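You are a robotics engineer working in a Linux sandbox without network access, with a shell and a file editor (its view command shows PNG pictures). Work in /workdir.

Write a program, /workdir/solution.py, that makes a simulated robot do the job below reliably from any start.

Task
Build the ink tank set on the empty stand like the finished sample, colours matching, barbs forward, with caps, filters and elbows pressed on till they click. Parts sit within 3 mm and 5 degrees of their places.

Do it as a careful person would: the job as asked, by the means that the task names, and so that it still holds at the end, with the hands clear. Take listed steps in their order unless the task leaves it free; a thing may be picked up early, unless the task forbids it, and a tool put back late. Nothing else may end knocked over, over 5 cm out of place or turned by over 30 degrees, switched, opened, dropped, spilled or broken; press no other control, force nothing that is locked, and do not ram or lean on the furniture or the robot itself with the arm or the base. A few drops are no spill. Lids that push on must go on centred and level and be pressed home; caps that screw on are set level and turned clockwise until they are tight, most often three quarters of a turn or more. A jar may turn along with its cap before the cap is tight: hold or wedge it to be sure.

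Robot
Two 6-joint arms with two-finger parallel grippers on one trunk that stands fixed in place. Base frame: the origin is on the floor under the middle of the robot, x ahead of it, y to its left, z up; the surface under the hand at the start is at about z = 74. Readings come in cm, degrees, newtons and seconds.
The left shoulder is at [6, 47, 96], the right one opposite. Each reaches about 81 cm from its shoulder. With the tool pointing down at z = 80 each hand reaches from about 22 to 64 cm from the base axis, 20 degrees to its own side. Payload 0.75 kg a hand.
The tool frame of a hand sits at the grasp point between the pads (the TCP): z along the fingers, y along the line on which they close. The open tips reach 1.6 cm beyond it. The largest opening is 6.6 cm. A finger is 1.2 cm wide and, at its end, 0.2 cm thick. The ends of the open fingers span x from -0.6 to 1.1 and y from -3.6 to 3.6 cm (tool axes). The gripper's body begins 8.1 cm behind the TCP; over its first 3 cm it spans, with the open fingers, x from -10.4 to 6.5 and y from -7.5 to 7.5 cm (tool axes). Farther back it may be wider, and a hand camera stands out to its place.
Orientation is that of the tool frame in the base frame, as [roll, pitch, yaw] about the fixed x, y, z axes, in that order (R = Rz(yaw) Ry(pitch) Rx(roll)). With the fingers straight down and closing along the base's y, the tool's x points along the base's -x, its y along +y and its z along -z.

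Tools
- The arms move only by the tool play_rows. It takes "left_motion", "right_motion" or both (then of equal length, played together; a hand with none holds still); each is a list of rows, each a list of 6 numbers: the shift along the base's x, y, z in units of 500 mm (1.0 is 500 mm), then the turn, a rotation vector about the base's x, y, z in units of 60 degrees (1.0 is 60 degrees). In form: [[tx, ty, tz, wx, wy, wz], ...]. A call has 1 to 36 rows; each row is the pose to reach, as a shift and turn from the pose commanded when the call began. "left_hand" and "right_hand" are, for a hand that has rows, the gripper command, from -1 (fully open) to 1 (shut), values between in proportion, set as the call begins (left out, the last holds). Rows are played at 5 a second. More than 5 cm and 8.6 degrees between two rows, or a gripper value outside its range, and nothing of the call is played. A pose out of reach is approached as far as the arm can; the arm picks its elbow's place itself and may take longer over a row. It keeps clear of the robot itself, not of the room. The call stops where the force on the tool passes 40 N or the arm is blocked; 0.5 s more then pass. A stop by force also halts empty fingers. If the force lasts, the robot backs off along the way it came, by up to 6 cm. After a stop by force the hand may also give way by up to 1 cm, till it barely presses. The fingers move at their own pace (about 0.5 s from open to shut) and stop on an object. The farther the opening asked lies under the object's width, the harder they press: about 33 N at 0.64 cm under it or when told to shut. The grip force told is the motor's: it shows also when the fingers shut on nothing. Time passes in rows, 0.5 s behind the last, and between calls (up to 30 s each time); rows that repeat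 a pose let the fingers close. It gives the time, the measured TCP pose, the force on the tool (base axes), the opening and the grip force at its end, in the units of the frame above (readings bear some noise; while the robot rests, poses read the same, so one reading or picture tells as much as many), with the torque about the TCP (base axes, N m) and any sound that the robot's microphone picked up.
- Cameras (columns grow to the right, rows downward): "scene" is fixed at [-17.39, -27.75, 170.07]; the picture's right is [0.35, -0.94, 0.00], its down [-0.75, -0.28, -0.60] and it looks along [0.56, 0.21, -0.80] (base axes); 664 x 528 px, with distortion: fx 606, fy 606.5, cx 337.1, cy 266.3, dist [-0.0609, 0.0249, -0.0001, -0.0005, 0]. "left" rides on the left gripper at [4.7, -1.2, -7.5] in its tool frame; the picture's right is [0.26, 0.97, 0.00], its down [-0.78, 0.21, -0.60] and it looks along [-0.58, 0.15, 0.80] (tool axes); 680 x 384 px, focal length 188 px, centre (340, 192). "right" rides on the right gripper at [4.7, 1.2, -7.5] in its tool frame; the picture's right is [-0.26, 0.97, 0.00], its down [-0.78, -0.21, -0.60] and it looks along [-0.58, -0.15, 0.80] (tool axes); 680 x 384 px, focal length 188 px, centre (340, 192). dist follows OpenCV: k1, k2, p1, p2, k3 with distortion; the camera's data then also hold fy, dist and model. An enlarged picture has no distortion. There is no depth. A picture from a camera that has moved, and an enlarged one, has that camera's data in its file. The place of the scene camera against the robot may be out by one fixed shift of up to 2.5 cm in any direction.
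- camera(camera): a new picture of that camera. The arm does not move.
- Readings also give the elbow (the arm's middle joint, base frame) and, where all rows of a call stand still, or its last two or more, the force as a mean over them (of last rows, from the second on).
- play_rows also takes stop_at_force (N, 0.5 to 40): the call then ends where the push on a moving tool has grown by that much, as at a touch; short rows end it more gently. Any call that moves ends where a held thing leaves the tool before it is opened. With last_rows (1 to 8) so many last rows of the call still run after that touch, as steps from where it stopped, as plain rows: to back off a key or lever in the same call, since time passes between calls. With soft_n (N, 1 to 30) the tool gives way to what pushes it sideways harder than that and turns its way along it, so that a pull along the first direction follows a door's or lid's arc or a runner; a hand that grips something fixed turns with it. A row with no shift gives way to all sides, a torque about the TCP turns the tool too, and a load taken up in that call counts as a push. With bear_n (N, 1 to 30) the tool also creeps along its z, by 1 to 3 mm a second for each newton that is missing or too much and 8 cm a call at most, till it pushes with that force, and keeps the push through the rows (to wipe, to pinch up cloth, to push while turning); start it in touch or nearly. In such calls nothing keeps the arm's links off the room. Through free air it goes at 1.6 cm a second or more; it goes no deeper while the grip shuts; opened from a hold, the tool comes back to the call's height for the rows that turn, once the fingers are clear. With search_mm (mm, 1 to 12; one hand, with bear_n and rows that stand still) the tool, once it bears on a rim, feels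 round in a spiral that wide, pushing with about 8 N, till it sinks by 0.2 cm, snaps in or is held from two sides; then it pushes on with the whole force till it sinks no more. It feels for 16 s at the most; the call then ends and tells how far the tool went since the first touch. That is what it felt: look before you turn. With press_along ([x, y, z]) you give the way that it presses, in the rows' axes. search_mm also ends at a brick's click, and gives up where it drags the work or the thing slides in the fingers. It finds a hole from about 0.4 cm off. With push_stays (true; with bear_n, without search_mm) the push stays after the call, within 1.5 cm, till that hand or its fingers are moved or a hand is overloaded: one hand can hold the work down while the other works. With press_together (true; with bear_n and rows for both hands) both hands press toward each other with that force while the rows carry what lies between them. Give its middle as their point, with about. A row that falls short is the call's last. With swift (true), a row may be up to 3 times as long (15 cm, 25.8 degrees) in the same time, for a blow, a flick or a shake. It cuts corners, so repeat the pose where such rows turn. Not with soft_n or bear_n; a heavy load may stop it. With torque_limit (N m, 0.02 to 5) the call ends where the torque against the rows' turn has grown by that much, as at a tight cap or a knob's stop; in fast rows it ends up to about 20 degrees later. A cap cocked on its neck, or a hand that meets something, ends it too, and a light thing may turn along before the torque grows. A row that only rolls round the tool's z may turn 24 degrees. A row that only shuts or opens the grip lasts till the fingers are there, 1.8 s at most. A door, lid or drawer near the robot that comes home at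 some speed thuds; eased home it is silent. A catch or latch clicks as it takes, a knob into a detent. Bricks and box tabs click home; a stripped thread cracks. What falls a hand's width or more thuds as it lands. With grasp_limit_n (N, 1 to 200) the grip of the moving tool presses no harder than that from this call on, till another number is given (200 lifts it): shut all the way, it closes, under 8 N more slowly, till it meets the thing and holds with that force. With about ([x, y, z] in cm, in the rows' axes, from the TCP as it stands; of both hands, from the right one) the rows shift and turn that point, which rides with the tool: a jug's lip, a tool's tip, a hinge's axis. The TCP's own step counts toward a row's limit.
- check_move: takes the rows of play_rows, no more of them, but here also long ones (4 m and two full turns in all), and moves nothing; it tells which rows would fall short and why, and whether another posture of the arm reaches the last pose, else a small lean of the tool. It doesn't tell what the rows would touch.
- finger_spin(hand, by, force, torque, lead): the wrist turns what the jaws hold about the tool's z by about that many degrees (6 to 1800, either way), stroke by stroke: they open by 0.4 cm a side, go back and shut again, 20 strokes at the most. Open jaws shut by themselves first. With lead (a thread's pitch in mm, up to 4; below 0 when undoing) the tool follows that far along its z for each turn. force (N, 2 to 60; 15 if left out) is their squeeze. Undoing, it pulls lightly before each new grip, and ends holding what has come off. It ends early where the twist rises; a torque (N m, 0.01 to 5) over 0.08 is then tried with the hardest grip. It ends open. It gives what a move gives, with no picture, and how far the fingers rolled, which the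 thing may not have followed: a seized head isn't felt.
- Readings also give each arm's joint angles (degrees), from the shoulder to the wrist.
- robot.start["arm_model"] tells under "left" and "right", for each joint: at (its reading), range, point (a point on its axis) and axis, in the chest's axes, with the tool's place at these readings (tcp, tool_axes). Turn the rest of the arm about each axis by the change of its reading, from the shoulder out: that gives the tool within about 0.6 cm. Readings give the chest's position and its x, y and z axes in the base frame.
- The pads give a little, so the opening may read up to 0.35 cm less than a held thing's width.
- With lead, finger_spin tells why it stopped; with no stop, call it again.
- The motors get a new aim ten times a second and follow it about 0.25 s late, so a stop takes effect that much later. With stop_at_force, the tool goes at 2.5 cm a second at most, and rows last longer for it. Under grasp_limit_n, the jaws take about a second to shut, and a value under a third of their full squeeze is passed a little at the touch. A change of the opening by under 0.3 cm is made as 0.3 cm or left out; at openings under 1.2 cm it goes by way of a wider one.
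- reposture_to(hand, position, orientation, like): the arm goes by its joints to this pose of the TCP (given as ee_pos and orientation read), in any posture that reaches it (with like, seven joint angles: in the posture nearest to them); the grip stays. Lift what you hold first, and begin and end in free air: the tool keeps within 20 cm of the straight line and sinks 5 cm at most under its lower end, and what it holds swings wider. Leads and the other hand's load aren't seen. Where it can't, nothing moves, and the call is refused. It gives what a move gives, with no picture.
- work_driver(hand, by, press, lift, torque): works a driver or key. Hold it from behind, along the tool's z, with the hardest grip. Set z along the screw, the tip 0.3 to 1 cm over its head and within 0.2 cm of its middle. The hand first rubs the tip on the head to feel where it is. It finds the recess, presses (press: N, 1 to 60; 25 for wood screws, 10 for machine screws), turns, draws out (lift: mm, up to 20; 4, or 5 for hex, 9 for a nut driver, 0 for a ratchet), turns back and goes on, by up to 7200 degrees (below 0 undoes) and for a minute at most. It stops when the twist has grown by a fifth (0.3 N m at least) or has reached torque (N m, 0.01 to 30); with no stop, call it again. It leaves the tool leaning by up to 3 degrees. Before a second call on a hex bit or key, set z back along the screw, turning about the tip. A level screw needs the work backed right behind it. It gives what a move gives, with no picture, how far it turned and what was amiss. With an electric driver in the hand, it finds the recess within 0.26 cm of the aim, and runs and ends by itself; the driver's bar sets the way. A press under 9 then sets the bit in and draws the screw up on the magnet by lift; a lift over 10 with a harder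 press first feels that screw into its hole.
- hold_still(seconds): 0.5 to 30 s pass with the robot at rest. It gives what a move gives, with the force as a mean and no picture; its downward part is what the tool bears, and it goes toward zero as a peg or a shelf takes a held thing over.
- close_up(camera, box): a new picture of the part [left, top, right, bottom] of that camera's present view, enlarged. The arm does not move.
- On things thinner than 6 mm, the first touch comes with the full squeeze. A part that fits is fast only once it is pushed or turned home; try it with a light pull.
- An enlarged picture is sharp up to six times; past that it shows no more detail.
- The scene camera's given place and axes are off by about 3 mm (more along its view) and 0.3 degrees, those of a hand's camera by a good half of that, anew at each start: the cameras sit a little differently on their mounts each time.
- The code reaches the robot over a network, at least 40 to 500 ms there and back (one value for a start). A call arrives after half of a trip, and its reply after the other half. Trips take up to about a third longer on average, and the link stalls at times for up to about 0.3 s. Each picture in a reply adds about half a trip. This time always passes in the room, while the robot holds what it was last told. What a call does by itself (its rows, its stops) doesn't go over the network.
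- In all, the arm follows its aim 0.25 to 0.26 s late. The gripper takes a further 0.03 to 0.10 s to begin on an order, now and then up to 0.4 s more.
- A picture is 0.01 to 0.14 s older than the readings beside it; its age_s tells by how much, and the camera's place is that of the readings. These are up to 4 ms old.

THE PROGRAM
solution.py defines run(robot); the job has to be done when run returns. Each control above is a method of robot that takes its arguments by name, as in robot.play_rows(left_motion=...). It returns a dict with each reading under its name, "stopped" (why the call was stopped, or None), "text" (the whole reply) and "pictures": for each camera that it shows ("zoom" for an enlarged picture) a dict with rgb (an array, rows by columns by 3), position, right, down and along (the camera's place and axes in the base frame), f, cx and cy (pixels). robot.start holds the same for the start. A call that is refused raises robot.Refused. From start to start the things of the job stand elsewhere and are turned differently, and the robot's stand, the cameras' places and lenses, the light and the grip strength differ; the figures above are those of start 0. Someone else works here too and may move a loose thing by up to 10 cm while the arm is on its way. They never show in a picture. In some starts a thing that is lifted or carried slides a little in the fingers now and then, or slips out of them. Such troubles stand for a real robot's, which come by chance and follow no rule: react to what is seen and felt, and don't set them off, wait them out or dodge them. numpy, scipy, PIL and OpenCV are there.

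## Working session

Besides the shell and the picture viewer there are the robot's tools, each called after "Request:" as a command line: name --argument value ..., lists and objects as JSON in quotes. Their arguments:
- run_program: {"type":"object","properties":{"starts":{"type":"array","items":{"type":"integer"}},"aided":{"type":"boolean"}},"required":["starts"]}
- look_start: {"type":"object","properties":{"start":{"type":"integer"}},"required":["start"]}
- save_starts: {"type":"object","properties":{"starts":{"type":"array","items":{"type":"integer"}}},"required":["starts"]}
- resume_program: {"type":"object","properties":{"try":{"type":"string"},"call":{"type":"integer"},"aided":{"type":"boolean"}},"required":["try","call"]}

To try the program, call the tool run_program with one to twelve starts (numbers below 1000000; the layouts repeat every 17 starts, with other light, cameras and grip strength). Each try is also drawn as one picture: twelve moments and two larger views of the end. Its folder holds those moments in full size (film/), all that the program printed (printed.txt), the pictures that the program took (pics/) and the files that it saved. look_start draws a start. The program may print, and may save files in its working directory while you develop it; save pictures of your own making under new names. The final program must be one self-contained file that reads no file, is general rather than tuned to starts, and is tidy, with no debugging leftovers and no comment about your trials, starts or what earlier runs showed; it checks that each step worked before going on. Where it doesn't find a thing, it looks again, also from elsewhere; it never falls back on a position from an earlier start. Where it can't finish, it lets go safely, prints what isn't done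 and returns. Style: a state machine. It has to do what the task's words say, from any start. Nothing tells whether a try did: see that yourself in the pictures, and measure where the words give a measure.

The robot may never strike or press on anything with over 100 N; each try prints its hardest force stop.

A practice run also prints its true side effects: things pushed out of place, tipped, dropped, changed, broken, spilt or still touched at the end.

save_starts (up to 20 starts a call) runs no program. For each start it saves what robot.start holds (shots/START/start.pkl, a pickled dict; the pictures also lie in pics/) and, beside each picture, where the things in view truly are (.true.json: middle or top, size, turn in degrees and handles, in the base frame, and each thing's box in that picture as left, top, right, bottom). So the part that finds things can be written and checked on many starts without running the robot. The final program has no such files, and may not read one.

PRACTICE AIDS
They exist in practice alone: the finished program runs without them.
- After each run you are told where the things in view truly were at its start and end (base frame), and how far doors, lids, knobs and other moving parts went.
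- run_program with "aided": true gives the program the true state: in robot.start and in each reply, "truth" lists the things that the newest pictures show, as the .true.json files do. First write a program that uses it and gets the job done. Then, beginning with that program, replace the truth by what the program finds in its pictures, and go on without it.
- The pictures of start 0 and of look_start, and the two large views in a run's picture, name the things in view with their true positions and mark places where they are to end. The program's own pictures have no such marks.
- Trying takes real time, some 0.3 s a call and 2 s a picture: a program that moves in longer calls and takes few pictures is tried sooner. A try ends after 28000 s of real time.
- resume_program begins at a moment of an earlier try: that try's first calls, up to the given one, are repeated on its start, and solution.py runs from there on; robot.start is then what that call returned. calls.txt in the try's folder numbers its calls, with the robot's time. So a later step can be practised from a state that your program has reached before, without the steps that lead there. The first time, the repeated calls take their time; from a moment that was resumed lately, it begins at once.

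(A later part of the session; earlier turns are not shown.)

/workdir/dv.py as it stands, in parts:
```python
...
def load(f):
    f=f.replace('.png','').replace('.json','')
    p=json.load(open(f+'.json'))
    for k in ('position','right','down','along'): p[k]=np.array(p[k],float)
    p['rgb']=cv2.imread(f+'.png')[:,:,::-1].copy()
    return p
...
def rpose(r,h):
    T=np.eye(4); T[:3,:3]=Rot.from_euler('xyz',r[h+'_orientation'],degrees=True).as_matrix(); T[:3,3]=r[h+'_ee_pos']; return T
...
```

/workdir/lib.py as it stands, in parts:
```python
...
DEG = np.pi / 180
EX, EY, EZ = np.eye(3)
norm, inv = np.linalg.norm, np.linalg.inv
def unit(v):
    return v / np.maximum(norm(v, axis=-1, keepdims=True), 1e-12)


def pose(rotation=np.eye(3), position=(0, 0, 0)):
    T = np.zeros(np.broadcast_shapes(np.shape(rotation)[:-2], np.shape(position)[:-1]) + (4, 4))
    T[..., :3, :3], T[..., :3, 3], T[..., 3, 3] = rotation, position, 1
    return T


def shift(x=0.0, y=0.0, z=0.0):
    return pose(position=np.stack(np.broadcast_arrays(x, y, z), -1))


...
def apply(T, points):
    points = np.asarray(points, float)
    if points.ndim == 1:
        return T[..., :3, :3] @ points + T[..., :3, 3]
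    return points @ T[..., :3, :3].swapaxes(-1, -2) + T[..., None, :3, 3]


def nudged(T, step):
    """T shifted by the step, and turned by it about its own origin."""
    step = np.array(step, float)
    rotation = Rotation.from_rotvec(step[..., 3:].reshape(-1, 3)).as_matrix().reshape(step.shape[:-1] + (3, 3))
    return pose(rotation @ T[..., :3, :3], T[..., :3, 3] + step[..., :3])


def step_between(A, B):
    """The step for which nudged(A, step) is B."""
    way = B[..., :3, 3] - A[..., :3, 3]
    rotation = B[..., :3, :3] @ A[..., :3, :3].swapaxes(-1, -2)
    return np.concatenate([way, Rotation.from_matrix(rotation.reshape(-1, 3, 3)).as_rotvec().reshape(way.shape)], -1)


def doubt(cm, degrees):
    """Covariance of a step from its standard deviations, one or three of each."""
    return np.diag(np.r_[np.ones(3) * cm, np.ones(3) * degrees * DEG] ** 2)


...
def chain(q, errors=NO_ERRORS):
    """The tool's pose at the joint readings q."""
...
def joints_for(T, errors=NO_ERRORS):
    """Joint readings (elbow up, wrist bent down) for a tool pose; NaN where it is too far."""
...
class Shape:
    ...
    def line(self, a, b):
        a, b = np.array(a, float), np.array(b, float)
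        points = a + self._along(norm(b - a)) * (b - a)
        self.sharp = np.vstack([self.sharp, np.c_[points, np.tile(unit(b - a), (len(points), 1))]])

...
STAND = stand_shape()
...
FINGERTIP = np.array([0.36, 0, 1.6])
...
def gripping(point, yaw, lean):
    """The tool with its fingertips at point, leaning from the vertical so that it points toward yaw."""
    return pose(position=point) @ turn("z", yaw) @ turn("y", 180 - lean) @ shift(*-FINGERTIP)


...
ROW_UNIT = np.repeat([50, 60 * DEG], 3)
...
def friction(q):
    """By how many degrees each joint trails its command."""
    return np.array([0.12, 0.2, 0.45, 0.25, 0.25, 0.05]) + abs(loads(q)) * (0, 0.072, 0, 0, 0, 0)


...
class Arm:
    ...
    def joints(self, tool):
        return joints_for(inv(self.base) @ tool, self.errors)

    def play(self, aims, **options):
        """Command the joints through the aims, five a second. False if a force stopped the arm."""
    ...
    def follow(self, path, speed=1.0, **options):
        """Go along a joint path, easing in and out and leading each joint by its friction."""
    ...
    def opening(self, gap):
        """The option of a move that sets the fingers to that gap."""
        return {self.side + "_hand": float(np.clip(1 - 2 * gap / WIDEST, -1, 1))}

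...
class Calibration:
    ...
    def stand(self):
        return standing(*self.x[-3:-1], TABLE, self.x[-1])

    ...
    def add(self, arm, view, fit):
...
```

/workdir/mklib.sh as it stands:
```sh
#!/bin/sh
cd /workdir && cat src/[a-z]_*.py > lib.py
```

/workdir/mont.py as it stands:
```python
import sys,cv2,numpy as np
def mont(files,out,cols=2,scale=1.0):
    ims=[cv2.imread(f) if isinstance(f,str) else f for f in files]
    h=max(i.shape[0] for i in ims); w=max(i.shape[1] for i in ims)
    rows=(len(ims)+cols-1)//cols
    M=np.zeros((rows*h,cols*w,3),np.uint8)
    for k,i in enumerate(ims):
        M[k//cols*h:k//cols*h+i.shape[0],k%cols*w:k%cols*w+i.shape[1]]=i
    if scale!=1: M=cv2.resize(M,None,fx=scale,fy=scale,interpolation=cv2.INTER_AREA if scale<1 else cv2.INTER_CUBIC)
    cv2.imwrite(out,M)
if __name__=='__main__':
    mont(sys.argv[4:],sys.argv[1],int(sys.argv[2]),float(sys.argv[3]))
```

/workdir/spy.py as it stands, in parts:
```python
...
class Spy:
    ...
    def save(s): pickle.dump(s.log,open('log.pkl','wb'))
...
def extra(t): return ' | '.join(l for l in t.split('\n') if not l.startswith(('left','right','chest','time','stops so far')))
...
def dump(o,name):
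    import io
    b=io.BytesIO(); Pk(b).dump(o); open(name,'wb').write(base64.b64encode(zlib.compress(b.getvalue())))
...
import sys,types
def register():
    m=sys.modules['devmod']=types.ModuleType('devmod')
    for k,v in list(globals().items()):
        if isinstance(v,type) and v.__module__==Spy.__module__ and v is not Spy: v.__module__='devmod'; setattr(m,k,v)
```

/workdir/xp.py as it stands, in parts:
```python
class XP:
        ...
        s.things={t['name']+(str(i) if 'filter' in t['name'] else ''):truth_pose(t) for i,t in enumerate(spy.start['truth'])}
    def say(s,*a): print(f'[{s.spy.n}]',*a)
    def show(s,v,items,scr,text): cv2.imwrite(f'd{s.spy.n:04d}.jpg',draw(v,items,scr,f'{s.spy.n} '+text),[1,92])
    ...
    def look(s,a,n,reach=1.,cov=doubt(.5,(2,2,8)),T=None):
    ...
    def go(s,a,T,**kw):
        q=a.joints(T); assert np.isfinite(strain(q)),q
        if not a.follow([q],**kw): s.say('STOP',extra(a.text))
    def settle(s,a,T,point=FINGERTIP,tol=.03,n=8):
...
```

Request:
run_program --starts '[0]' --aided true

```text
start 0: the program ran to its end; ended at 118 s after 66 calls; force stops 0; side effects: ts elbow black is still touched; picture: runs/009_start0/film.png
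truly, at the start (base frame, cm): tank cover plate middle [46.0, -17.0, 75.1], turned 0.0 degrees; black square tank middle [47.9, 36.8, 78.8], turned -159.0 degrees; blue square tank middle [42.3, 3.2, 78.8], turned 171.0 degrees; red square tank middle [49.5, 14.0, 78.8], turned -147.0 degrees; yellow square tank middle [40.5, 41.3, 78.8], turned -179.0 degrees; black filler cap middle [32.7, -27.3, 74.8], turned 151.0 degrees; white disc filter middle [49.2, -26.7, 75.3], turned -170.0 degrees; black outlet elbow middle [33.9, -16.3, 75.0], turned -66.0 degrees; blue filler cap middle [54.1, -42.3, 74.8], turned -66.0 degrees; white disc filter middle [33.5, -11.6, 75.3], turned -168.0 degrees; blue outlet elbow middle [42.4, -25.1, 75.0], turned -13.0 degrees; red filler cap middle [39.6, -3.2, 74.8], turned 93.0 degrees; white disc filter middle [55.8, -47.6, 75.3], turned 154.0 degrees; red outlet elbow middle [37.4, -28.9, 74.6], turned 173.0 degrees; yellow filler cap middle [33.7, -32.7, 74.8], turned -145.0 degrees; white disc filter middle [37.8, -23.2, 75.3], turned -141.0 degrees
truly, at the end (base frame, cm): tank cover plate middle [46.0, -17.0, 75.1], turned 0.0 degrees; black square tank middle [47.9, 36.8, 78.8], turned -159.0 degrees; blue square tank middle [42.3, 3.2, 78.8], turned 171.0 degrees; red square tank middle [49.5, 14.0, 78.8], turned -147.0 degrees; yellow square tank middle [40.5, 41.3, 78.8], turned -179.0 degrees; black filler cap middle [32.7, -27.3, 74.8], turned 151.0 degrees; white disc filter middle [49.2, -26.7, 75.3], turned -170.0 degrees; black outlet elbow middle [34.2, -16.0, 85.0], turned -67.0 degrees; blue filler cap middle [54.1, -42.3, 74.8], turned -66.0 degrees; white disc filter middle [33.5, -11.6, 75.3], turned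 -168.0 degrees; blue outlet elbow middle [42.4, -25.1, 75.0], turned -13.0 degrees; red filler cap middle [39.6, -3.2, 74.8], turned 93.0 degrees; white disc filter middle [55.8, -47.6, 75.3], turned 154.0 degrees; red outlet elbow middle [37.4, -28.9, 74.6], turned 173.0 degrees; yellow filler cap middle [33.7, -32.7, 74.8], turned -145.0 degrees; white disc filter middle [37.8, -23.2, 75.3], turned -141.0 degrees
 8.21] tau [0.17 5.39 4.06 0.01 1.32 0.  ] lag [ 0.01  1.35  0.57  0.13  0.39 -0.  ] [44.89 -9.18 73.87]
[41] (0, 0, -20) [ 2.67  2.82 10.44] tau [-0.1   6.51  4.56 -0.06  1.36 -0.  ] lag [0.02 1.8  0.84 0.13 0.54 0.  ] [44.89 -9.19 73.87]
[42] stand right 0.00 0 [ 0. -0.  0. -0.  0. -0.]
[43] (0, 0, -25) [ 4.58  4.51 14.92] tau [-0.04  9.5   6.86 -0.06  2.13 -0.  ] lag [-0.05  2.26  1.07  0.39  0.8  -0.23] [44.89 -9.18 73.87]
[44] (3, -3, -25) [ 0.47  3.51 13.57] tau [-1.2   7.97  5.04 -0.34  1.28 -0.01] lag [-0.93  2.14  1.34  0.1   0.38 -0.31] [44.89 -9.19 73.86]
[45] (6, -6, -25) [ 2.39  7.97 14.23] tau [-2.22  9.3   6.98 -0.61  2.25 -0.01] lag [-1.8   2.1   1.38 -0.28  0.34 -0.22] [44.9  -9.18 73.85]
[46] (9, -9, -25) [-2.12  7.8  13.71] tau [-3.86  8.28  5.51 -1.01  1.5  -0.02] lag [-2.69  2.07  1.4  -0.57  0.32 -0.52] [44.91 -9.17 73.84]
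[47] (0, 0, -25) [ 4.07  4.28 15.96] tau [-0.14  9.95  6.96 -0.09  2.07 -0.  ] lag [-0.05  2.23  1.14  0.42  0.68 -0.4 ] [44.89 -9.19 73.87]
[48] (-3, 3, -25) [ 4.31  1.44 16.53] tau [1.06 9.87 6.43 0.22 1.73 0.  ] lag [ 0.88  2.25  1.13  0.58  0.69 -0.27] [44.89 -9.2  73.87]
[49] (-6, 6, -25) [ 5.09 -0.33 14.47] tau [2.05 8.61 5.57 0.47 1.49 0.01] lag [ 1.76  2.26  1.13  0.91  0.71 -0.24] [44.88 -9.2  73.87]
[50] (-9, 9, -25) [ 6.98 -1.04 15.21] tau [3.04 9.2  6.13 0.72 1.72 0.02] lag [ 2.63  2.3   1.08  1.29  0.75 -0.23] [44.87 -9.21 73.88]
[51] (0, 0, -25) [ 5.23  5.6  14.11] tau [-0.22  9.33  7.1  -0.11  2.34 -0.  ] lag [-0.07  2.24  1.13  0.48  0.71 -0.28] [44.89 -9.19 73.87]
[52] (0, 0, -15) [0.33 0.68 6.25] tau [-0.14  3.55  2.1  -0.05  0.48 -0.  ] lag [ 0.    1.33  0.64  0.18  0.17 -0.09] [44.86 -9.21 73.87]
[53] (0, 0, -5) [-1.95 -1.51  1.81] tau [-0.15  0.45 -0.43 -0.03 -0.42 -0.  ] lag [ 0.    0.44  0.08  0.14 -0.15 -0.01] [44.85 -9.2  73.87]
[54] (0, 0, 0) [-1.18 -1.09 -0.17] tau [-0.02 -0.44 -0.67 -0.   -0.35 -0.  ] lag [-0.01  0.02 -0.18  0.37 -0.18 -0.1 ] [44.92 -9.18 73.91]
[55] stand right 0.00 0 [ 0. -0.  0.  0. -0.  0.]
[59] look black outlet elbow 0.90 169 [ 34.72 -16.1   73.77] [ 0.28 -0.16 -0.23 -0.18  0.7  -0.28]
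[61] look black outlet elbow 0.89 167 [ 34.71 -16.08  73.76] [-0.01  0.03 -0.02  0.   -0.05  0.09]
[62] at grasp [-0.14 -0.18 -0.01  0.11 -0.11  0.08]
[63] gap 1.18 
[64] look black outlet elbow 0.89 103 [ 34.7  -16.23  73.77] [-0.02 -0.13  0.06 -0.17 -0.07 -0.06]
[65] gap 1.18
[66] look black outlet elbow 0.85 103 [ 35.   -15.9   83.69] [ 0.02 -0.01 -0.    0.37  0.07 -0.39]
calls 66
```

```bash
cd /workdir && head -28 runs/009_start0/printed.txt; ls runs/009_start0; cd runs/009_start0; python3 ../../mont.py ../../tmp/m.png 2 1 d0005.jpg d0023.jpg d0059.jpg d0061.jpg d0064.jpg d0066.jpg
```

```text
[3] fingers 0.83 [-0.05 -0.   -0.15  0.15 -0.04  0.  ]
[5] fingers 0.87 [-0.05  0.03 -0.16  0.26  0.01  0.17]
[7] stand left 0.84 1067 [-0.04 -0.08  0.59 -2.71  2.38  3.21]
[9] stand left 0.84 1148 [ 0.08 -0.31  0.18 -0.35 -0.68 -0.26]
[11] stand left 0.86 1171 [-0.09  0.11  0.08 -0.01  0.17 -0.05]
skip 45 45 28
[13] stand left 0.86 1054 [-0.06  0.06  0.03  0.22  0.    0.01]
[15] stand left 0.89 1093 [-0.02  0.11  0.    0.18  0.    0.11]
[19] fingers 0.87 [ 0.17  0.04 -0.06 -0.05 -0.05 -0.08]
[21] fingers 0.89 [ 0.17  0.02 -0.06 -0.11  0.03 -0.2 ]
[23] stand right 0.87 1094 [-0.7  -1.4   0.33  3.78  4.75 -5.44]
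[25] stand right 0.89 1149 [-0.48 -0.12 -0.62 -0.45  1.19  0.35]
[27] stand right 0.92 1173 [-0.09 -0.04  0.17  0.31  0.44  0.3 ]
skip 45 45 28
[29] stand right 0.87 1096 [-0.03 -0.01  0.01 -0.11 -0.   -0.03]
[31] stand right 0.90 1150 [ 0.   -0.08  0.03 -0.09  0.11 -0.13]
[55.81 -2.06 -0.11]
[36] (0, 0, 0) [-1.67 -1.17  0.47] tau [-0.17 -0.18 -0.65 -0.04 -0.4  -0.  ] lag [-0.02  0.43  0.23 -0.03 -0.18 -0.09] [45.16 -8.8  74.51]
[37] stand right 0.00 0 [-0.  0. -0. -0. -0. -0.]
[38] (0, 0, -5) [0.36 0.37 1.79] tau [-0.01  1.08  0.72 -0.01  0.2  -0.  ] lag [-0.01  0.82  0.26  0.07  0.03 -0.08] [45.06 -8.95 74.33]
[39] (0, 0, -10) [1.67 1.64 4.28] tau [-0.01  2.83  2.16 -0.02  0.71 -0.  ] lag [-0.02  0.91  0.28  0.24  0.23 -0.11] [44.88 -9.18 73.87]
[40] (0, 0, -15) [3.29 2.73 8.21] tau [0.17 5.39 4.06 0.01 1.32 0.  ] lag [ 0.01  1.35  0.57  0.13  0.39 -0.  ] [44.89 -9.18 73.87]
[41] (0, 0, -20) [ 2.67  2.82 10.44] tau [-0.1   6.51  4.56 -0.06  1.36 -0.  ] lag [0.02 1.8  0.84 0.13 0.54 0.  ] [44.89 -9.19 73.87]
[42] stand right 0.00 0 [ 0. -0.  0. -0.  0. -0.]
[43] (0, 0, -25) [ 4.58  4.51 14.92] tau [-0.04  9.5   6.86 -0.06  2.13 -0.  ] lag [-0.05  2.26  1.07  0.39  0.8  -0.23] [44.89 -9.18 73.87]
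[44] (3, -3, -25) [ 0.47  3.51 13.57] tau [-1.2   7.97  5.04 -0.34  1.28 -0.01] lag [-0.93  2.14  1.34  0.1   0.38 -0.31] [44.89 -9.19 73.86]
[45] (6, -6, -25) [ 2.39  7.97 14.23] tau [-2.22  9.3   6.98 -0.61  2.25 -0.01] lag [-1.8   2.1   1.38 -0.28  0.34 -0.22] [44.9  -9.18 73.85]
[46] (9, -9, -25) [-2.12  7.8  13.71] tau [-3.86  8.28  5.51 -1.01  1.5  -0.02] lag [-2.69  2.07  1.4  -0.57  0.32 -0.52] [44.91 -9.17 73.84]
calls.txt
d0003.jpg
d0005.jpg
d0007.jpg
d0009.jpg
d0011.jpg
d0013.jpg
d0015.jpg
d0019.jpg
d0021.jpg
d0023.jpg
d0025.jpg
d0027.jpg
d0029.jpg
d0031.jpg
d0037.jpg
d0042.jpg
d0055.jpg
d0059.jpg
d0061.jpg
d0064.jpg
d0066.jpg
film
film.png
log.pkl
pics
printed.txt
solution.py
state_32.b64
state_66.b64
state_end.b64
```

View /workdir/tmp/m.png

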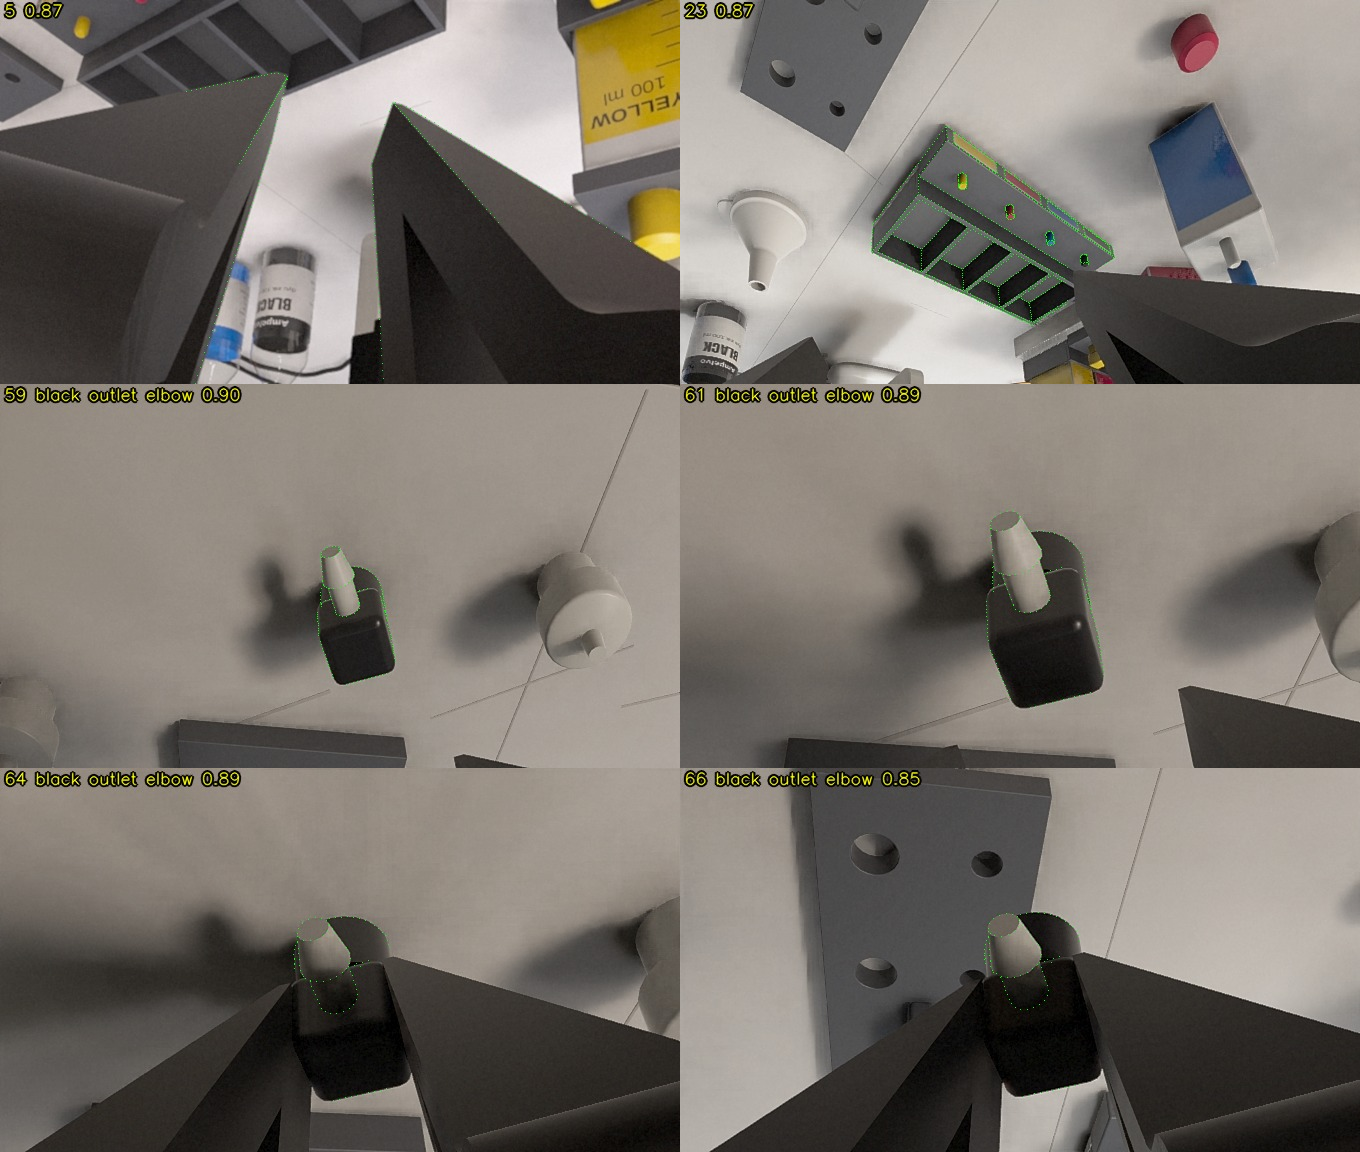

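```bash
cd /workdir && python3 - <<'E'
s=open('xp.py').read()
s=s.replace("def say(s,*a): print(f'[{s.spy.n}]',*a)","def say(s,*a): print(f'[{s.spy.n}]',*a,file=open('say.txt','a'))")
s=s.replace("register()\n",'''    def push(s,a,q0,point,F,n=4,hold=2):
        J=(apply(a.tool(q0+.01*np.eye(6)),point)-apply(a.tool(q0),point)).T/.01/DEG/100; tau=J.T@F
        aim=q0+tau/np.array([1.3,5.8,5.8,.95,2,.3])+np.clip(tau*[1,1,1,2,2,2],-1,1)*friction(q0)*.7
        a.play(list(np.linspace(a.aim,aim,n+1)[1:])+[aim]*hold)
        return np.array(s.spy.log[-1][2].get(a.side+'_mean force',a.force))
    def sink(s,a,point,d,n=5):
        r=norm((apply(a.tool(),point)-a.base[:3,3])[:2]); E=np.eye(6)[1]; b=friction(a.q)[1]
        a.play([a.q+E*(b*min(1,k/2)+d/r/DEG*k/n) for k in range(1,n+1)]+[a.q+E*(b+d/r/DEG)])
    def above(s,a,T,point,h):
        q=a.joints(T); r=norm((apply(T,point)-a.base[:3,3])[:2]); return a.tool(q-np.eye(6)[1]*h/r/DEG)
    def rel(s,a,n,goal): return step_between(goal,a.tool()@s.held[n])/[.1,.1,.1,DEG,DEG,DEG]
register()
''')
open('xp.py','w').write(s)
E
cat > mk.sh <<'E'
#!/bin/sh
# mk.sh exp.py [statefile]
cd /workdir; ./mklib.sh; cat lib.py spy.py xp.py $1 > solution.py
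if [ -n "$2" ]; then echo "STATE='$(cat $2)'" >> solution.py; fi; python3 -c "import solution"
E
chmod +x mk.sh; cat > e7.py <<'E'
def main(x):
    a=x.R; n='black outlet elbow'; rel=shift(-4.425,-6,1.1)
    def tool(h,d=(0,0)): return shift(d[0],d[1],h)@goal@inv(x.held[n])
    goal=x.cal.stand()@rel
    x.go(a,tool(14)); x.line(a,tool(3)); goal=x.stand(a)@rel; x.look(a,n,.4,doubt(.2,4)); P=x.held[n][:3,3]
    for d in [(0,.2),(0,.12),(0,.07),(0,-.07),(0,-.12),(.12,0),(.07,0),(-.07,0),(-.12,0),(0,0)]:
        x.say('offset',d)
        x.settle(a,x.above(a,tool(.81,d),P,.3),P)
        x.sink(a,P,.6); x.say('sunk',x.rel(a,n,goal),a.force,extra(a.text))
        f=x.push(a,a.q.copy(),P,np.array([0,0,-3.])); x.say('push',x.rel(a,n,goal),f,extra(a.text))
        if d!=(0,0): x.line(a,tool(1.3),.3)
    for F in (3,6,9,12,15,18,21,25):
        f=x.push(a,a.q.copy(),P,np.array([0,0,-F])); x.say('push',F,x.rel(a,n,goal),f,extra(a.text))
    x.look(a,n,.4,doubt(.2,4)); goal=x.stand(a,add=False)@rel; x.say(x.rel(a,n,goal))
    f=x.push(a,a.q.copy(),P,np.zeros(3)); x.look(a,n,.4,doubt(.2,4)); goal=x.stand(a,add=False)@rel; x.say(x.rel(a,n,goal),f)
    for F in (2,4,7):
        f=x.push(a,a.q.copy(),P,np.array([0,0,F])); x.say('pull',F,x.rel(a,n,goal),f,extra(a.text))
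    x.stand(a,1,False)
E
./mk.sh e7.py runs/009_start0/state_66.b64; tail -3 runs/009_start0/calls.txt | cut -c1-150; wc -c solution.py
```

```text
64 114.6 s close_up
65 117.4 s play_rows
66 117.7 s close_up
51842 solution.py
```

Request:
resume_program --try "009_start0" --call 66 --aided true

```text
start 0: the program ran to its end; ended at 305 s after 115 calls; force stops 0; side effects: ts elbow black is still touched; picture: runs/010_start0/film.png
truly, at the start (base frame, cm): tank cover plate middle [46.0, -17.0, 75.1], turned 0.0 degrees; black square tank middle [47.9, 36.8, 78.8], turned -159.0 degrees; blue square tank middle [42.3, 3.2, 78.8], turned 171.0 degrees; red square tank middle [49.5, 14.0, 78.8], turned -147.0 degrees; yellow square tank middle [40.5, 41.3, 78.8], turned -179.0 degrees; black filler cap middle [32.7, -27.3, 74.8], turned 151.0 degrees; white disc filter middle [49.2, -26.7, 75.3], turned -170.0 degrees; black outlet elbow middle [33.9, -16.3, 75.0], turned -66.0 degrees; blue filler cap middle [54.1, -42.3, 74.8], turned -66.0 degrees; white disc filter middle [33.5, -11.6, 75.3], turned -168.0 degrees; blue outlet elbow middle [42.4, -25.1, 75.0], turned -13.0 degrees; red filler cap middle [39.6, -3.2, 74.8], turned 93.0 degrees; white disc filter middle [55.8, -47.6, 75.3], turned 154.0 degrees; red outlet elbow middle [37.4, -28.9, 74.6], turned 173.0 degrees; yellow filler cap middle [33.7, -32.7, 74.8], turned -145.0 degrees; white disc filter middle [37.8, -23.2, 75.3], turned -141.0 degrees
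truly, at the end (base frame, cm): tank cover plate middle [46.0, -17.0, 75.1], turned 0.0 degrees; black square tank middle [47.9, 36.8, 78.8], turned -159.0 degrees; blue square tank middle [42.3, 3.2, 78.8], turned 171.0 degrees; red square tank middle [49.5, 14.0, 78.8], turned -147.0 degrees; yellow square tank middle [40.5, 41.3, 78.8], turned -179.0 degrees; black filler cap middle [32.7, -27.3, 74.8], turned 151.0 degrees; white disc filter middle [49.2, -26.7, 75.3], turned -170.0 degrees; black outlet elbow middle [50.7, -8.0, 77.8], turned -89.0 degrees; blue filler cap middle [54.1, -42.3, 74.8], turned -66.0 degrees; white disc filter middle [33.5, -11.6, 75.3], turned -168.0 degrees; blue outlet elbow middle [42.4, -25.1, 75.0], turned -13.0 degrees; red filler cap middle [39.6, -3.2, 74.8], turned 93.0 degrees; white disc filter middle [55.8, -47.6, 75.3], turned 154.0 degrees; red outlet elbow middle [37.4, -28.9, 74.6], turned 173.0 degrees; yellow filler cap middle [33.7, -32.7, 74.8], turned -145.0 degrees; white disc filter middle [37.8, -23.2, 75.3], turned -141.0 degrees
calls 115
```

```bash
cd /workdir && head -32 runs/010_start0/say.txt; tail -n +33 runs/010_start0/say.txt | grep -v settle
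```

```text
[3] stand right 0.85 753 [-0.05 -0.01 -0.02  0.02 -0.04 -0.05]
[4] look black outlet elbow 0.90 103 [51.15 -8.31 77.98] [ 0.02  0.   -0.05 -0.01  0.17  0.34]
[4] offset (0, 0.2)
[4]   settle [ 10.44   2.46 -15.28] [ 0.48 -0.63 -0.4 ]
[5]   settle [-2.54  0.78 -4.87] [-0.57  0.61  0.37]
[6]   settle [1.3  0.76 2.02] [ 0.16 -0.26 -0.01]
[7]   settle [ 0.45 -0.14  0.74] [0.16 0.05 0.27]
[8]   settle [-0.65 -1.2  -0.62] [-0.25  0.08  0.25]
[9]   settle [ 0.29 -0.74 -0.6 ] [-0.17 -0.07  0.63]
[10]   settle [-0.69 -1.53 -0.82] [-0.44  0.    0.6 ]
[11]   settle [ 1.13 -1.11  0.16] [-0.15 -0.3   0.93]
[13] sunk [-1.04  3.91  9.54  0.68  0.09 -0.87] [-0.5  0.1  4.7] 
[14] push [-0.96  3.9   9.42  0.69  0.12 -0.8 ] [1.56 1.25 7.19] 
[15] offset (0, 0.12)
[15]   settle [2.84 0.19 0.48] [ 0.39 -0.59  0.2 ]
[16]   settle [ 0.89 -0.39  0.2 ] [-0.06 -0.18 -0.05]
[17]   settle [ 0.51 -0.47 -0.12] [-0.15 -0.15 -0.15]
[18]   settle [-0.14 -0.31 -1.51] [-0.32 -0.04 -0.1 ]
[19]   settle [-0.22  0.15 -1.2 ] [-0.21  0.13 -0.09]
[20] sunk [ 1.21  1.92  9.28  0.3  -0.37  0.17] [-1.8 -0.6  4.4] 
[21] push [ 1.24  1.92  9.32  0.26 -0.45  0.17] [1.83 2.49 6.11] 
[22] offset (0, 0.07)
[22]   settle [ 2.76 -0.1   1.79] [ 0.41 -0.45  0.24]
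[23]   settle [-2.18  0.04 -5.92] [-0.46  0.62  0.13]
[24]   settle [ 0.76 -0.79  1.88] [-0.25 -0.2   0.11]
[25]   settle [-0.32  0.37  0.05] [ 0.26 -0.1  -0.3 ]
[26]   settle [ 0.29  0.53 -0.59] [ 0.41 -0.19 -0.22]
[27]   settle [-0.14  0.69 -2.02] [ 0.37 -0.09 -0.2 ]
[28]   settle [0.04 0.19 1.64] [ 0.16 -0.06 -0.19]
[29]   settle [0.68 0.38 0.91] [ 0.25 -0.12 -0.12]
[31] sunk [ 1.19  2.97  9.58  0.61 -0.56  0.33] [-0.9 -0.9  5.2] 
[32] push [ 1.22  2.99  9.52  0.58 -0.62  0.32] [2.04 2.74 5.81] 
[33] offset (0, -0.07)
[42] sunk [ 0.76 -0.44  9.5   0.33 -0.52  0.25] [-5.6 -5.4  5.3] 
[43] push [ 0.83 -0.55  9.48  0.29 -0.73  0.32] [3.66 3.86 7.85] 
[44] offset (0, -0.12)
[46] sunk [-0.66 -0.73  8.38  0.13 -0.06  0.15] [0.6 1.6 2.5] 
[47] push [-1.99 -1.09  6.95  0.02  0.08  0.13] [-0.06 -0.03  1.49] 
[48] offset (0.12, 0)
[57] sunk [ 1.69 -0.11  9.3  -0.05 -0.26  0.01] [-2.4 -2.7  3.6] 
[58] push [ 0.61 -1.14  9.46 -0.36 -0.04  0.  ] [-1.23 -1.15  4.48] 
[59] offset (0.07, 0)
[68] sunk [ 0.91 -1.31  9.48 -0.42 -0.02 -0.09] [-2.3 -2.1  5.1] 
[69] push [ 0.63 -1.73  9.5  -0.5  -0.05 -0.06] [-0.62 -0.34  4.54] 
[70] offset (-0.07, 0)
[79] sunk [-0.61  0.51  9.32  0.02 -0.1   0.28] [-3.8 -3.   5.8] 
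[80] push [-0.46  0.51  9.27  0.14 -0.35  0.36] [3.19 3.98 7.92] 
[81] offset (-0.12, 0)
[86] sunk [-0.71  0.29  9.41 -0.05 -0.21 -0.17] [-0.5 -0.9  5.8] 
[87] push [-0.58  0.31  9.35  0.07 -0.13 -0.13] [-0.87 -1.03  4.91] 
[88] offset (0, 0)
[97] sunk [ 0.   -0.76  9.37 -0.44 -0.03  0.18] [1.  1.9 6.1] 
[98] push [-0.82 -1.73  9.59 -0.73  0.02  0.11] [-0.46 -1.2   4.12] 
[99] push 3 [-0.82 -1.73  9.59 -0.73  0.02  0.11] [4.61 4.37 5.45] 
[100] push 6 [-0.79 -1.76  9.52 -0.7  -0.07  0.13] [3.38 2.8  6.92] 
[101] push 9 [-0.9  -1.85  9.52 -0.59 -0.16  0.16] [2.77 2.2  9.21] 
[102] push 12 [-6.66 -4.63  1.35 -1.03  0.86  0.07] [1.2  0.8  5.82] 
[103] push 15 [-6.62 -4.77  1.31 -0.73  0.83 -0.02] [ 6.87  5.83 12.01] 
[104] push 18 [-6.64 -4.85  1.3  -0.54  0.78 -0.16] [ 5.17  4.35 14.88] 
[105] push 21 [-6.93 -5.11  1.18 -0.37  0.73 -0.28] [ 9.14  7.6  15.65] 
[106] push 25 [-7.   -5.22  1.16 -0.06  0.65 -0.24] [ 9.29  8.18 19.8 ] 
[107] look black outlet elbow 0.90 103 [50.65 -8.54 75.23] [ 0.05  0.04  0.02  0.25 -0.68  0.41]
[108] stand right 0.81 565 [-0.43 -0.58 -0.01  0.14  0.08 -1.67]
[108] [-0.63 -0.26  1.49  0.06 -0.14  1.81]
[110] look black outlet elbow 0.88 103 [50.62 -8.55 75.29] [ 0.04 -0.01 -0.05 -0.18  0.24  0.15]
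[111] stand right 0.80 568 [-0.48 -0.57  0.    0.18  0.13 -1.7 ]
[111] [-0.5  -0.35  1.99 -0.23  0.2   1.89] [-1.01 -0.74 -0.65]
[112] pull 2 [-0.21  0.1   3.18 -0.3   0.09  2.18] [-0.15 -0.03 -2.43] 
[113] pull 4 [ 1.72  1.01  5.52 -0.16 -0.39  2.36] [ 3.84  3.65 -2.82] 
[114] pull 7 [ 7.55  3.99 14.62  0.3  -1.78  2.71] [ 4.36  4.13 -2.63] 
[115] stand right 0.83 662 [-0.21 -0.38  0.03 -0.    0.03 -0.74]
```

```bash
cd /workdir && cat > t7.py <<'E'
from dv import *; from lib import *
np.set_printoptions(precision=2)
log=pickle.load(open('runs/010_start0/log.pkl','rb'))
print({l.split(':')[0] for n,kw,r in log for l in r['text'].split('\n')})
log=pickle.load(open('runs/008_start0/log.pkl','rb'))
r=log[0][2]; C=inv(shift(6,-47,96))@rpose(r,'right'); out=[]
for i,(n,kw,r) in enumerate(log[1:66]):
    rows=np.array(kw['right_motion'])*ROW_UNIT; Q=joints_for(nudged(C,rows)); C=nudged(C,rows[-1]); q=np.delete(r['right_joint angles'],2)
    if i==22: Q0=Q[-1]; q0=q; print(Q0,q0)
    if 22<i<63: print(Q[0]-Q0,Q[-1]-Q0,q-q0)
E
python3 t7.py
```

```text
{'left_finger_force', 'right_ft_torque', '1.76 times; it has an f, cx and cy of its own', 'right_joint angles', 'left_ft_torque', 'time', 'left_joint angles', 'left_orientation', 'left_wrist_force', 'right_finger_force', 'left_elbow', '1.63 times; it has an f, cx and cy of its own', '1.74 times; it has an f, cx and cy of its own', 'right_finger_gap', 'right_wrist_force', 'chest position', "right joints allow a turn about the tool's z of", 'right_orientation', 'left_finger_gap', 'right_elbow', 'left_mean force', 'right_mean force', 'right_ee_pos', '4.31 times; it has an f, cx and cy of its own', 'chest axes', 'left_ee_pos'}
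[37.48 33.34 70.84  3.76 50.46 -8.92] [37.4 34.  71.4  4.3 49.9 -9.4]
[ 0.15 -0.   -0.    0.3   0.3  -0.  ] [0. 0. 0. 0. 0. 0.] [0. 0. 0. 0. 0. 0.]
[ 0.15  0.    0.01  0.33  0.31 -0.01] [-0.    0.    0.01  0.03  0.01 -0.01] [0.  0.  0.1 0.  0.  0. ]
[-0.15 -0.02  0.04 -0.27 -0.32 -0.01] [ 0.   -0.02  0.04  0.03 -0.02 -0.01] [ 0.   0.   0.1  0.1  0.  -0.1]
[-0.16 -0.01  0.05 -0.25 -0.3  -0.1 ] [-0.01 -0.01  0.05  0.05  0.   -0.1 ] [ 0.   0.   0.1  0.1  0.  -0.2]
[ 0.19 -0.02  0.07  0.47  0.41 -0.18] [-0.01 -0.02  0.07  0.07  0.01 -0.18] [ 0.   0.   0.1  0.1  0.5 -0.2]
[ 0.19 -0.05  0.08  0.47  0.84 -0.18] [-0.01 -0.05  0.08  0.07  0.44 -0.18] [ 0.   0.   0.2  0.1  0.5 -0.2]
[-0.21 -0.07  0.14 -0.33  0.01 -0.18] [-0.01 -0.07  0.14  0.07  0.41 -0.18] [-0.1  0.   0.3  0.1  0.2 -0.5]
[-0.26 -0.05  0.26 -0.3  -0.2  -0.41] [-0.06 -0.05  0.26  0.1   0.2  -0.41] [-0.2  0.   0.4  0.1  0.1 -0.6]
[ 0.11 -0.1   0.37  0.62  0.63 -0.49] [-0.14 -0.1   0.37  0.12  0.13 -0.49] [-0.2 -0.1  0.5  0.1  0.5 -0.6]
[ 0.15 -0.08  0.36  0.6   0.88 -0.47] [-0.1  -0.08  0.36  0.1   0.38 -0.47] [-0.1 -0.1  0.5  0.1  0.6 -0.4]
[-0.33 -0.1   0.43 -0.42  0.01 -0.34] [-0.08 -0.1   0.43  0.08  0.51 -0.34] [-0.2 -0.1  0.7  0.1  0.3 -0.8]
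[-0.43 -0.12  0.56 -0.39 -0.22 -0.67] [-0.18 -0.12  0.56  0.11  0.28 -0.67] [-0.4 -0.1  0.7  0.2  0.3 -1. ]
[-0.04 -0.14  0.58  0.75  0.89 -0.84] [-0.34 -0.14  0.58  0.15  0.29 -0.83] [-0.4 -0.1  0.8  0.4  0.6 -1. ]
[-0.03 -0.1   0.61  0.93  1.08 -0.82] [-0.33 -0.1   0.61  0.33  0.48 -0.82] [-0.4 -0.1  0.8  0.5  0.6 -0.9]
[-0.58 -0.14  0.64 -0.17 -0.08 -0.75] [-0.28 -0.14  0.64  0.43  0.52 -0.75] [-0.4 -0.1  1.   0.1  0.1 -0.6]
[-0.59 -0.16  0.85 -0.51 -0.46 -0.49] [-0.29 -0.16  0.85  0.09  0.14 -0.49] [-0.5 -0.1  1.1  0.1 -0.1 -0.7]
[ 0.04 -0.14  0.88  0.88  0.74 -0.6 ] [-0.36 -0.14  0.88  0.08 -0.06 -0.6 ] [-0.4 -0.2  1.1  0.3  0.1 -0.7]
[ 0.12 -0.19  0.94  1.05  0.95 -0.58] [-0.28 -0.19  0.94  0.25  0.15 -0.58] [-0.3 -0.2  1.1  0.5  0.5 -0.6]
[-0.64 -0.18  0.89 -0.39 -0.39 -0.5 ] [-0.24 -0.18  0.89  0.41  0.41 -0.5 ] [-0.4 -0.2  1.1  0.2  0.5 -0.5]
[-0.72 -0.2   0.88 -0.61 -0.36 -0.39] [-0.32 -0.2   0.88  0.19  0.44 -0.39] [-0.4 -0.2  1.1 -0.2  0.6 -0.3]
[-0.18 -0.19  0.86  0.15  0.79 -0.24] [-0.33 -0.19  0.86 -0.15  0.49 -0.24] [-0.4 -0.2  1.1 -0.1  0.6 -0.4]
[-0.16 -0.2   0.86  0.24  0.81 -0.33] [-0.31 -0.2   0.86 -0.06  0.51 -0.33] [-0.4 -0.2  1.1 -0.1  0.6 -0.4]
[-0.42 -0.23  0.87 -0.35  0.22 -0.32] [-0.27 -0.23  0.87 -0.05  0.52 -0.32] [-0.4 -0.2  1.1 -0.1  0.6 -0.5]
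[-0.42 -0.25  0.88 -0.37  0.21 -0.43] [-0.27 -0.25  0.88 -0.07  0.51 -0.43] [-0.4 -0.2  1.1 -0.1  0.6 -0.5]
[-0.08 -0.26  0.88  0.33  0.91 -0.43] [-0.28 -0.26  0.88 -0.07  0.51 -0.43] [-0.2 -0.3  1.1 -0.1  0.7 -0.3]
[ 0.03 -0.24  0.84  0.32  0.96 -0.26] [-0.17 -0.24  0.84 -0.08  0.56 -0.26] [-0.2 -0.3  1.1 -0.1  0.8 -0.3]
[-0.32 -0.27  0.86 -0.47  0.26 -0.24] [-0.12 -0.27  0.86 -0.07  0.66 -0.24] [-0.4 -0.3  1.1 -0.1  0.7 -0.4]
[-0.48 -0.29  0.87 -0.49  0.16 -0.35] [-0.28 -0.29  0.87 -0.09  0.56 -0.35] [-0.5 -0.3  1.1 -0.3  0.1 -0.1]
[-0.12 -0.29  0.91  0.27  0.61 -0.12] [-0.37 -0.29  0.91 -0.23  0.11 -0.11] [-0.5 -0.3  1.1 -0.3  0.6  0. ]
[-0.11 -0.29  0.88  0.27  1.    0.01] [-0.36 -0.29  0.88 -0.23  0.5   0.01] [-0.4 -0.3  1.3 -0.4  0.5  0.2]
[-0.6  -0.31  1.   -0.78 -0.1   0.18] [-0.35 -0.31  1.   -0.28  0.4   0.17] [-0.6 -0.3  1.4 -0.5 -0.1  0. ]
[-0.68 -0.34  1.1  -0.86 -0.54  0.01] [-0.43 -0.34  1.1  -0.36 -0.04  0.01] [-0.6 -0.4  1.5 -0.7 -0.5 -0.1]
[-0.17 -0.33  1.22  0.03  0.22 -0.13] [-0.47 -0.33  1.22 -0.57 -0.38 -0.13] [-0.4 -0.4  1.6 -0.8 -0.3  0. ]
[ 0.01 -0.36  1.25 -0.03  0.38 -0.02] [-0.29 -0.36  1.25 -0.64 -0.22 -0.02] [-0.3 -0.4  1.5 -0.2  0.1  0. ]
[-0.51 -0.36  1.24 -0.75 -0.49 -0.03] [-0.21 -0.36  1.24 -0.15  0.11 -0.03] [-0.4 -0.4  1.5 -0.2 -0.2 -0.1]
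[-0.6  -0.37  1.2  -0.75 -0.73 -0.11] [-0.3  -0.37  1.2  -0.15 -0.13 -0.11] [-0.5 -0.4  1.6 -0.4 -0.4 -0.2]
[ 0.04 -0.39  1.23  0.49  0.5  -0.17] [-0.36 -0.39  1.23 -0.31 -0.3  -0.16] [-0.3 -0.4  1.6 -0.1 -0.4 -0.4]
[ 0.19 -0.38  1.29  0.72  0.52 -0.33] [-0.21 -0.38  1.29 -0.08 -0.28 -0.33] [-0.1 -0.5  1.7  0.1  0.  -0.6]
[-0.52 -0.43  1.36 -0.7  -0.77 -0.5 ] [-0.12 -0.43  1.36  0.1   0.03 -0.5 ] [-0.4 -0.5  1.7 -0.2 -0.4 -0.4]
[-0.71 -0.45  1.35 -0.97 -1.09 -0.34] [-0.31 -0.45  1.35 -0.17 -0.29 -0.34] [-0.7 -0.5  1.7 -0.1 -0.6 -0.6]
```

```bash
cd /workdir
cat > e8.py <<'E'
def run(robot):
    spy=Spy(robot); rng=np.random.default_rng(1); D=[]
    a=Arm(spy,'right'); L=Arm(spy,'left'); L.follow([L.joints(gripping((32,38,102),-15,0))]); P=FINGERTIP+EZ; I=np.eye(6)
    try:
        a.follow([a.joints(gripping((46,-8,100),45,15))],**a.opening(1))
        for k,(p,yaw,lean) in enumerate([((48,-1,90),48,25),((48,-4,90),0,25),((44,-6,89),46,10),((48,-3,90),90,28)]):
          for S in range(6):
            a.follow([a.joints(gripping(np.add(p,(0,0,2)),yaw,lean))]); a.follow([a.joints(gripping(p,yaw,lean))],.3); a.play([a.q])
            c=apply(a.tool(),P); r=unit(c-a.base[:3,3]); t=unit(np.cross(EZ,r)); A=np.array([r,t,np.cross(r,t)]); g=c+A.T@np.r_[rng.normal(0,.12,2),0]
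            J=A@(apply(a.tool(a.q+.01*I),P)-c).T/.01; b=friction(a.q); E=[A@(g-c)]
            for i in range(6):
                e=E[-1]; d=np.zeros(6); d[[0,4]]=np.linalg.solve(J[:2][:,[0,4]],e[:2])
                if S==0: a.play([a.aim+.8*d])
                if S==1: a.play([a.aim+.7*d+b*[1.3,0,0,1,1.2,0]*m for m in np.r_[np.linspace(1.9,.7,8)*(-1.)**np.arange(8),0]])
                if S==2: a.play([joints_for(pose(position=A.T@np.r_[.7*e[:2]+m*np.array([np.cos(j*2.2),np.sin(j*2.2)]),0])@chain(a.aim)) for j,m in enumerate(np.r_[np.linspace(.35,.1,9),0])])
                if S==3: a.play([a.aim+.7*d+.7*b*np.tanh(d*norm(J,axis=0)/.03)]*2+[a.aim+.5*d])
                if S==4: a.play([a.aim+.6*d-np.array([.6,0,0,.8,.9,0])*m for m in(1,1,.5,.25,.1,0)])
                if S==5: a.play([joints_for(pose(position=A.T@np.r_[.8*e[:2],0])@chain(a.aim))])
                E.append(A@(g-apply(a.tool(),P)))
            a.play([a.aim+I[1]*m for m in(.5*b[1],b[1],b[1]+.1,b[1]+.2,b[1]+.3)]); E.append(A@(g-apply(a.tool(),P)))
            D.append((k,S,np.array(E)*10))
    finally:
        spy.save(); pickle.dump(D,open('d.pkl','wb'))
E
./mklib.sh; cat lib.py spy.py e8.py > solution.py
```

```text
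(no output)
```

Request:
run_program --starts '[0,17]' --aided true

```text
start 0: the program ran to its end; ended at 428 s after 242 calls; force stops 0; side effects: none; picture: runs/011_start0/film.png
truly, at the start (base frame, cm): tank cover plate middle [46.0, -17.0, 75.1], turned 0.0 degrees; black square tank middle [47.9, 36.8, 78.8], turned -159.0 degrees; blue square tank middle [42.3, 3.2, 78.8], turned 171.0 degrees; red square tank middle [49.5, 14.0, 78.8], turned -147.0 degrees; yellow square tank middle [40.5, 41.3, 78.8], turned -179.0 degrees; black filler cap middle [32.7, -27.3, 74.8], turned 151.0 degrees; white disc filter middle [49.2, -26.7, 75.3], turned -170.0 degrees; black outlet elbow middle [33.9, -16.3, 75.0], turned -66.0 degrees; blue filler cap middle [54.1, -42.3, 74.8], turned -66.0 degrees; white disc filter middle [33.5, -11.6, 75.3], turned -168.0 degrees; blue outlet elbow middle [42.4, -25.1, 75.0], turned -13.0 degrees; red filler cap middle [39.6, -3.2, 74.8], turned 93.0 degrees; white disc filter middle [55.8, -47.6, 75.3], turned 154.0 degrees; red outlet elbow middle [37.4, -28.9, 74.6], turned 173.0 degrees; yellow filler cap middle [33.7, -32.7, 74.8], turned -145.0 degrees; white disc filter middle [37.8, -23.2, 75.3], turned -141.0 degrees
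truly, at the end (base frame, cm): tank cover plate middle [46.0, -17.0, 75.1], turned 0.0 degrees; black square tank middle [47.9, 36.8, 78.8], turned -159.0 degrees; blue square tank middle [42.3, 3.2, 78.8], turned 171.0 degrees; red square tank middle [49.5, 14.0, 78.8], turned -147.0 degrees; yellow square tank middle [40.5, 41.3, 78.8], turned -179.0 degrees; black filler cap middle [32.7, -27.3, 74.8], turned 151.0 degrees; white disc filter middle [49.2, -26.7, 75.3], turned -170.0 degrees; black outlet elbow middle [33.9, -16.3, 75.0], turned -66.0 degrees; white disc filter middle [33.5, -11.6, 75.3], turned -168.0 degrees; blue outlet elbow middle [42.4, -25.1, 75.0], turned -13.0 degrees; red filler cap middle [39.6, -3.2, 74.8], turned 93.0 degrees; white disc filter middle [55.8, -47.6, 75.3], turned 154.0 degrees; red outlet elbow middle [37.4, -28.9, 74.6], turned 173.0 degrees; yellow filler cap middle [33.7, -32.7, 74.8], turned -145.0 degrees; white disc filter middle [37.8, -23.2, 75.3], turned -141.0 degrees; yellow outlet elbow middle [32.8, -49.5, 75.0], turned -93.0 degrees

start 17: the program ran to its end; ended at 364 s after 242 calls; force stops 0; side effects: none; picture: runs/011_start17/film.png
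truly, at the start (base frame, cm): tank cover plate middle [46.0, -17.0, 75.1], turned 0.0 degrees; black square tank middle [47.9, 36.8, 78.8], turned -159.0 degrees; blue square tank middle [42.3, 3.2, 78.8], turned 171.0 degrees; red square tank middle [49.5, 14.0, 78.8], turned -147.0 degrees; yellow square tank middle [40.5, 41.3, 78.8], turned -179.0 degrees; black filler cap middle [32.8, -27.3, 74.8], turned 151.0 degrees; white disc filter middle [49.2, -26.7, 75.3], turned -169.0 degrees; black outlet elbow middle [33.9, -16.3, 75.0], turned -66.0 degrees; blue filler cap middle [54.1, -42.3, 74.8], turned -66.0 degrees; white disc filter middle [33.5, -11.6, 75.3], turned -168.0 degrees; blue outlet elbow middle [42.4, -25.1, 75.0], turned -13.0 degrees; red filler cap middle [39.6, -3.2, 74.8], turned 93.0 degrees; white disc filter middle [55.8, -47.6, 75.3], turned 154.0 degrees; red outlet elbow middle [37.4, -28.8, 74.6], turned 173.0 degrees; yellow filler cap middle [33.7, -32.7, 74.8], turned -145.0 degrees; white disc filter middle [37.8, -23.2, 75.3], turned -141.0 degrees
truly, at the end (base frame, cm): tank cover plate middle [46.0, -17.0, 75.1], turned 0.0 degrees; black square tank middle [47.9, 36.8, 78.8], turned -159.0 degrees; blue square tank middle [42.3, 3.2, 78.8], turned 171.0 degrees; red square tank middle [49.5, 14.0, 78.8], turned -147.0 degrees; yellow square tank middle [40.5, 41.3, 78.8], turned -179.0 degrees; black filler cap middle [32.8, -27.3, 74.8], turned 151.0 degrees; white disc filter middle [49.2, -26.7, 75.3], turned -169.0 degrees; black outlet elbow middle [33.9, -16.3, 75.0], turned -66.0 degrees; blue filler cap middle [54.1, -42.3, 74.8], turned -66.0 degrees; white disc filter middle [33.5, -11.6, 75.3], turned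 -168.0 degrees; blue outlet elbow middle [42.4, -25.1, 75.0], turned -13.0 degrees; red filler cap middle [39.6, -3.2, 74.8], turned 93.0 degrees; white disc filter middle [55.8, -47.6, 75.3], turned 154.0 degrees; red outlet elbow middle [37.4, -28.8, 74.6], turned 173.0 degrees; yellow filler cap middle [33.7, -32.7, 74.8], turned -145.0 degrees; white disc filter middle [37.8, -23.2, 75.3], turned -141.0 degrees
```

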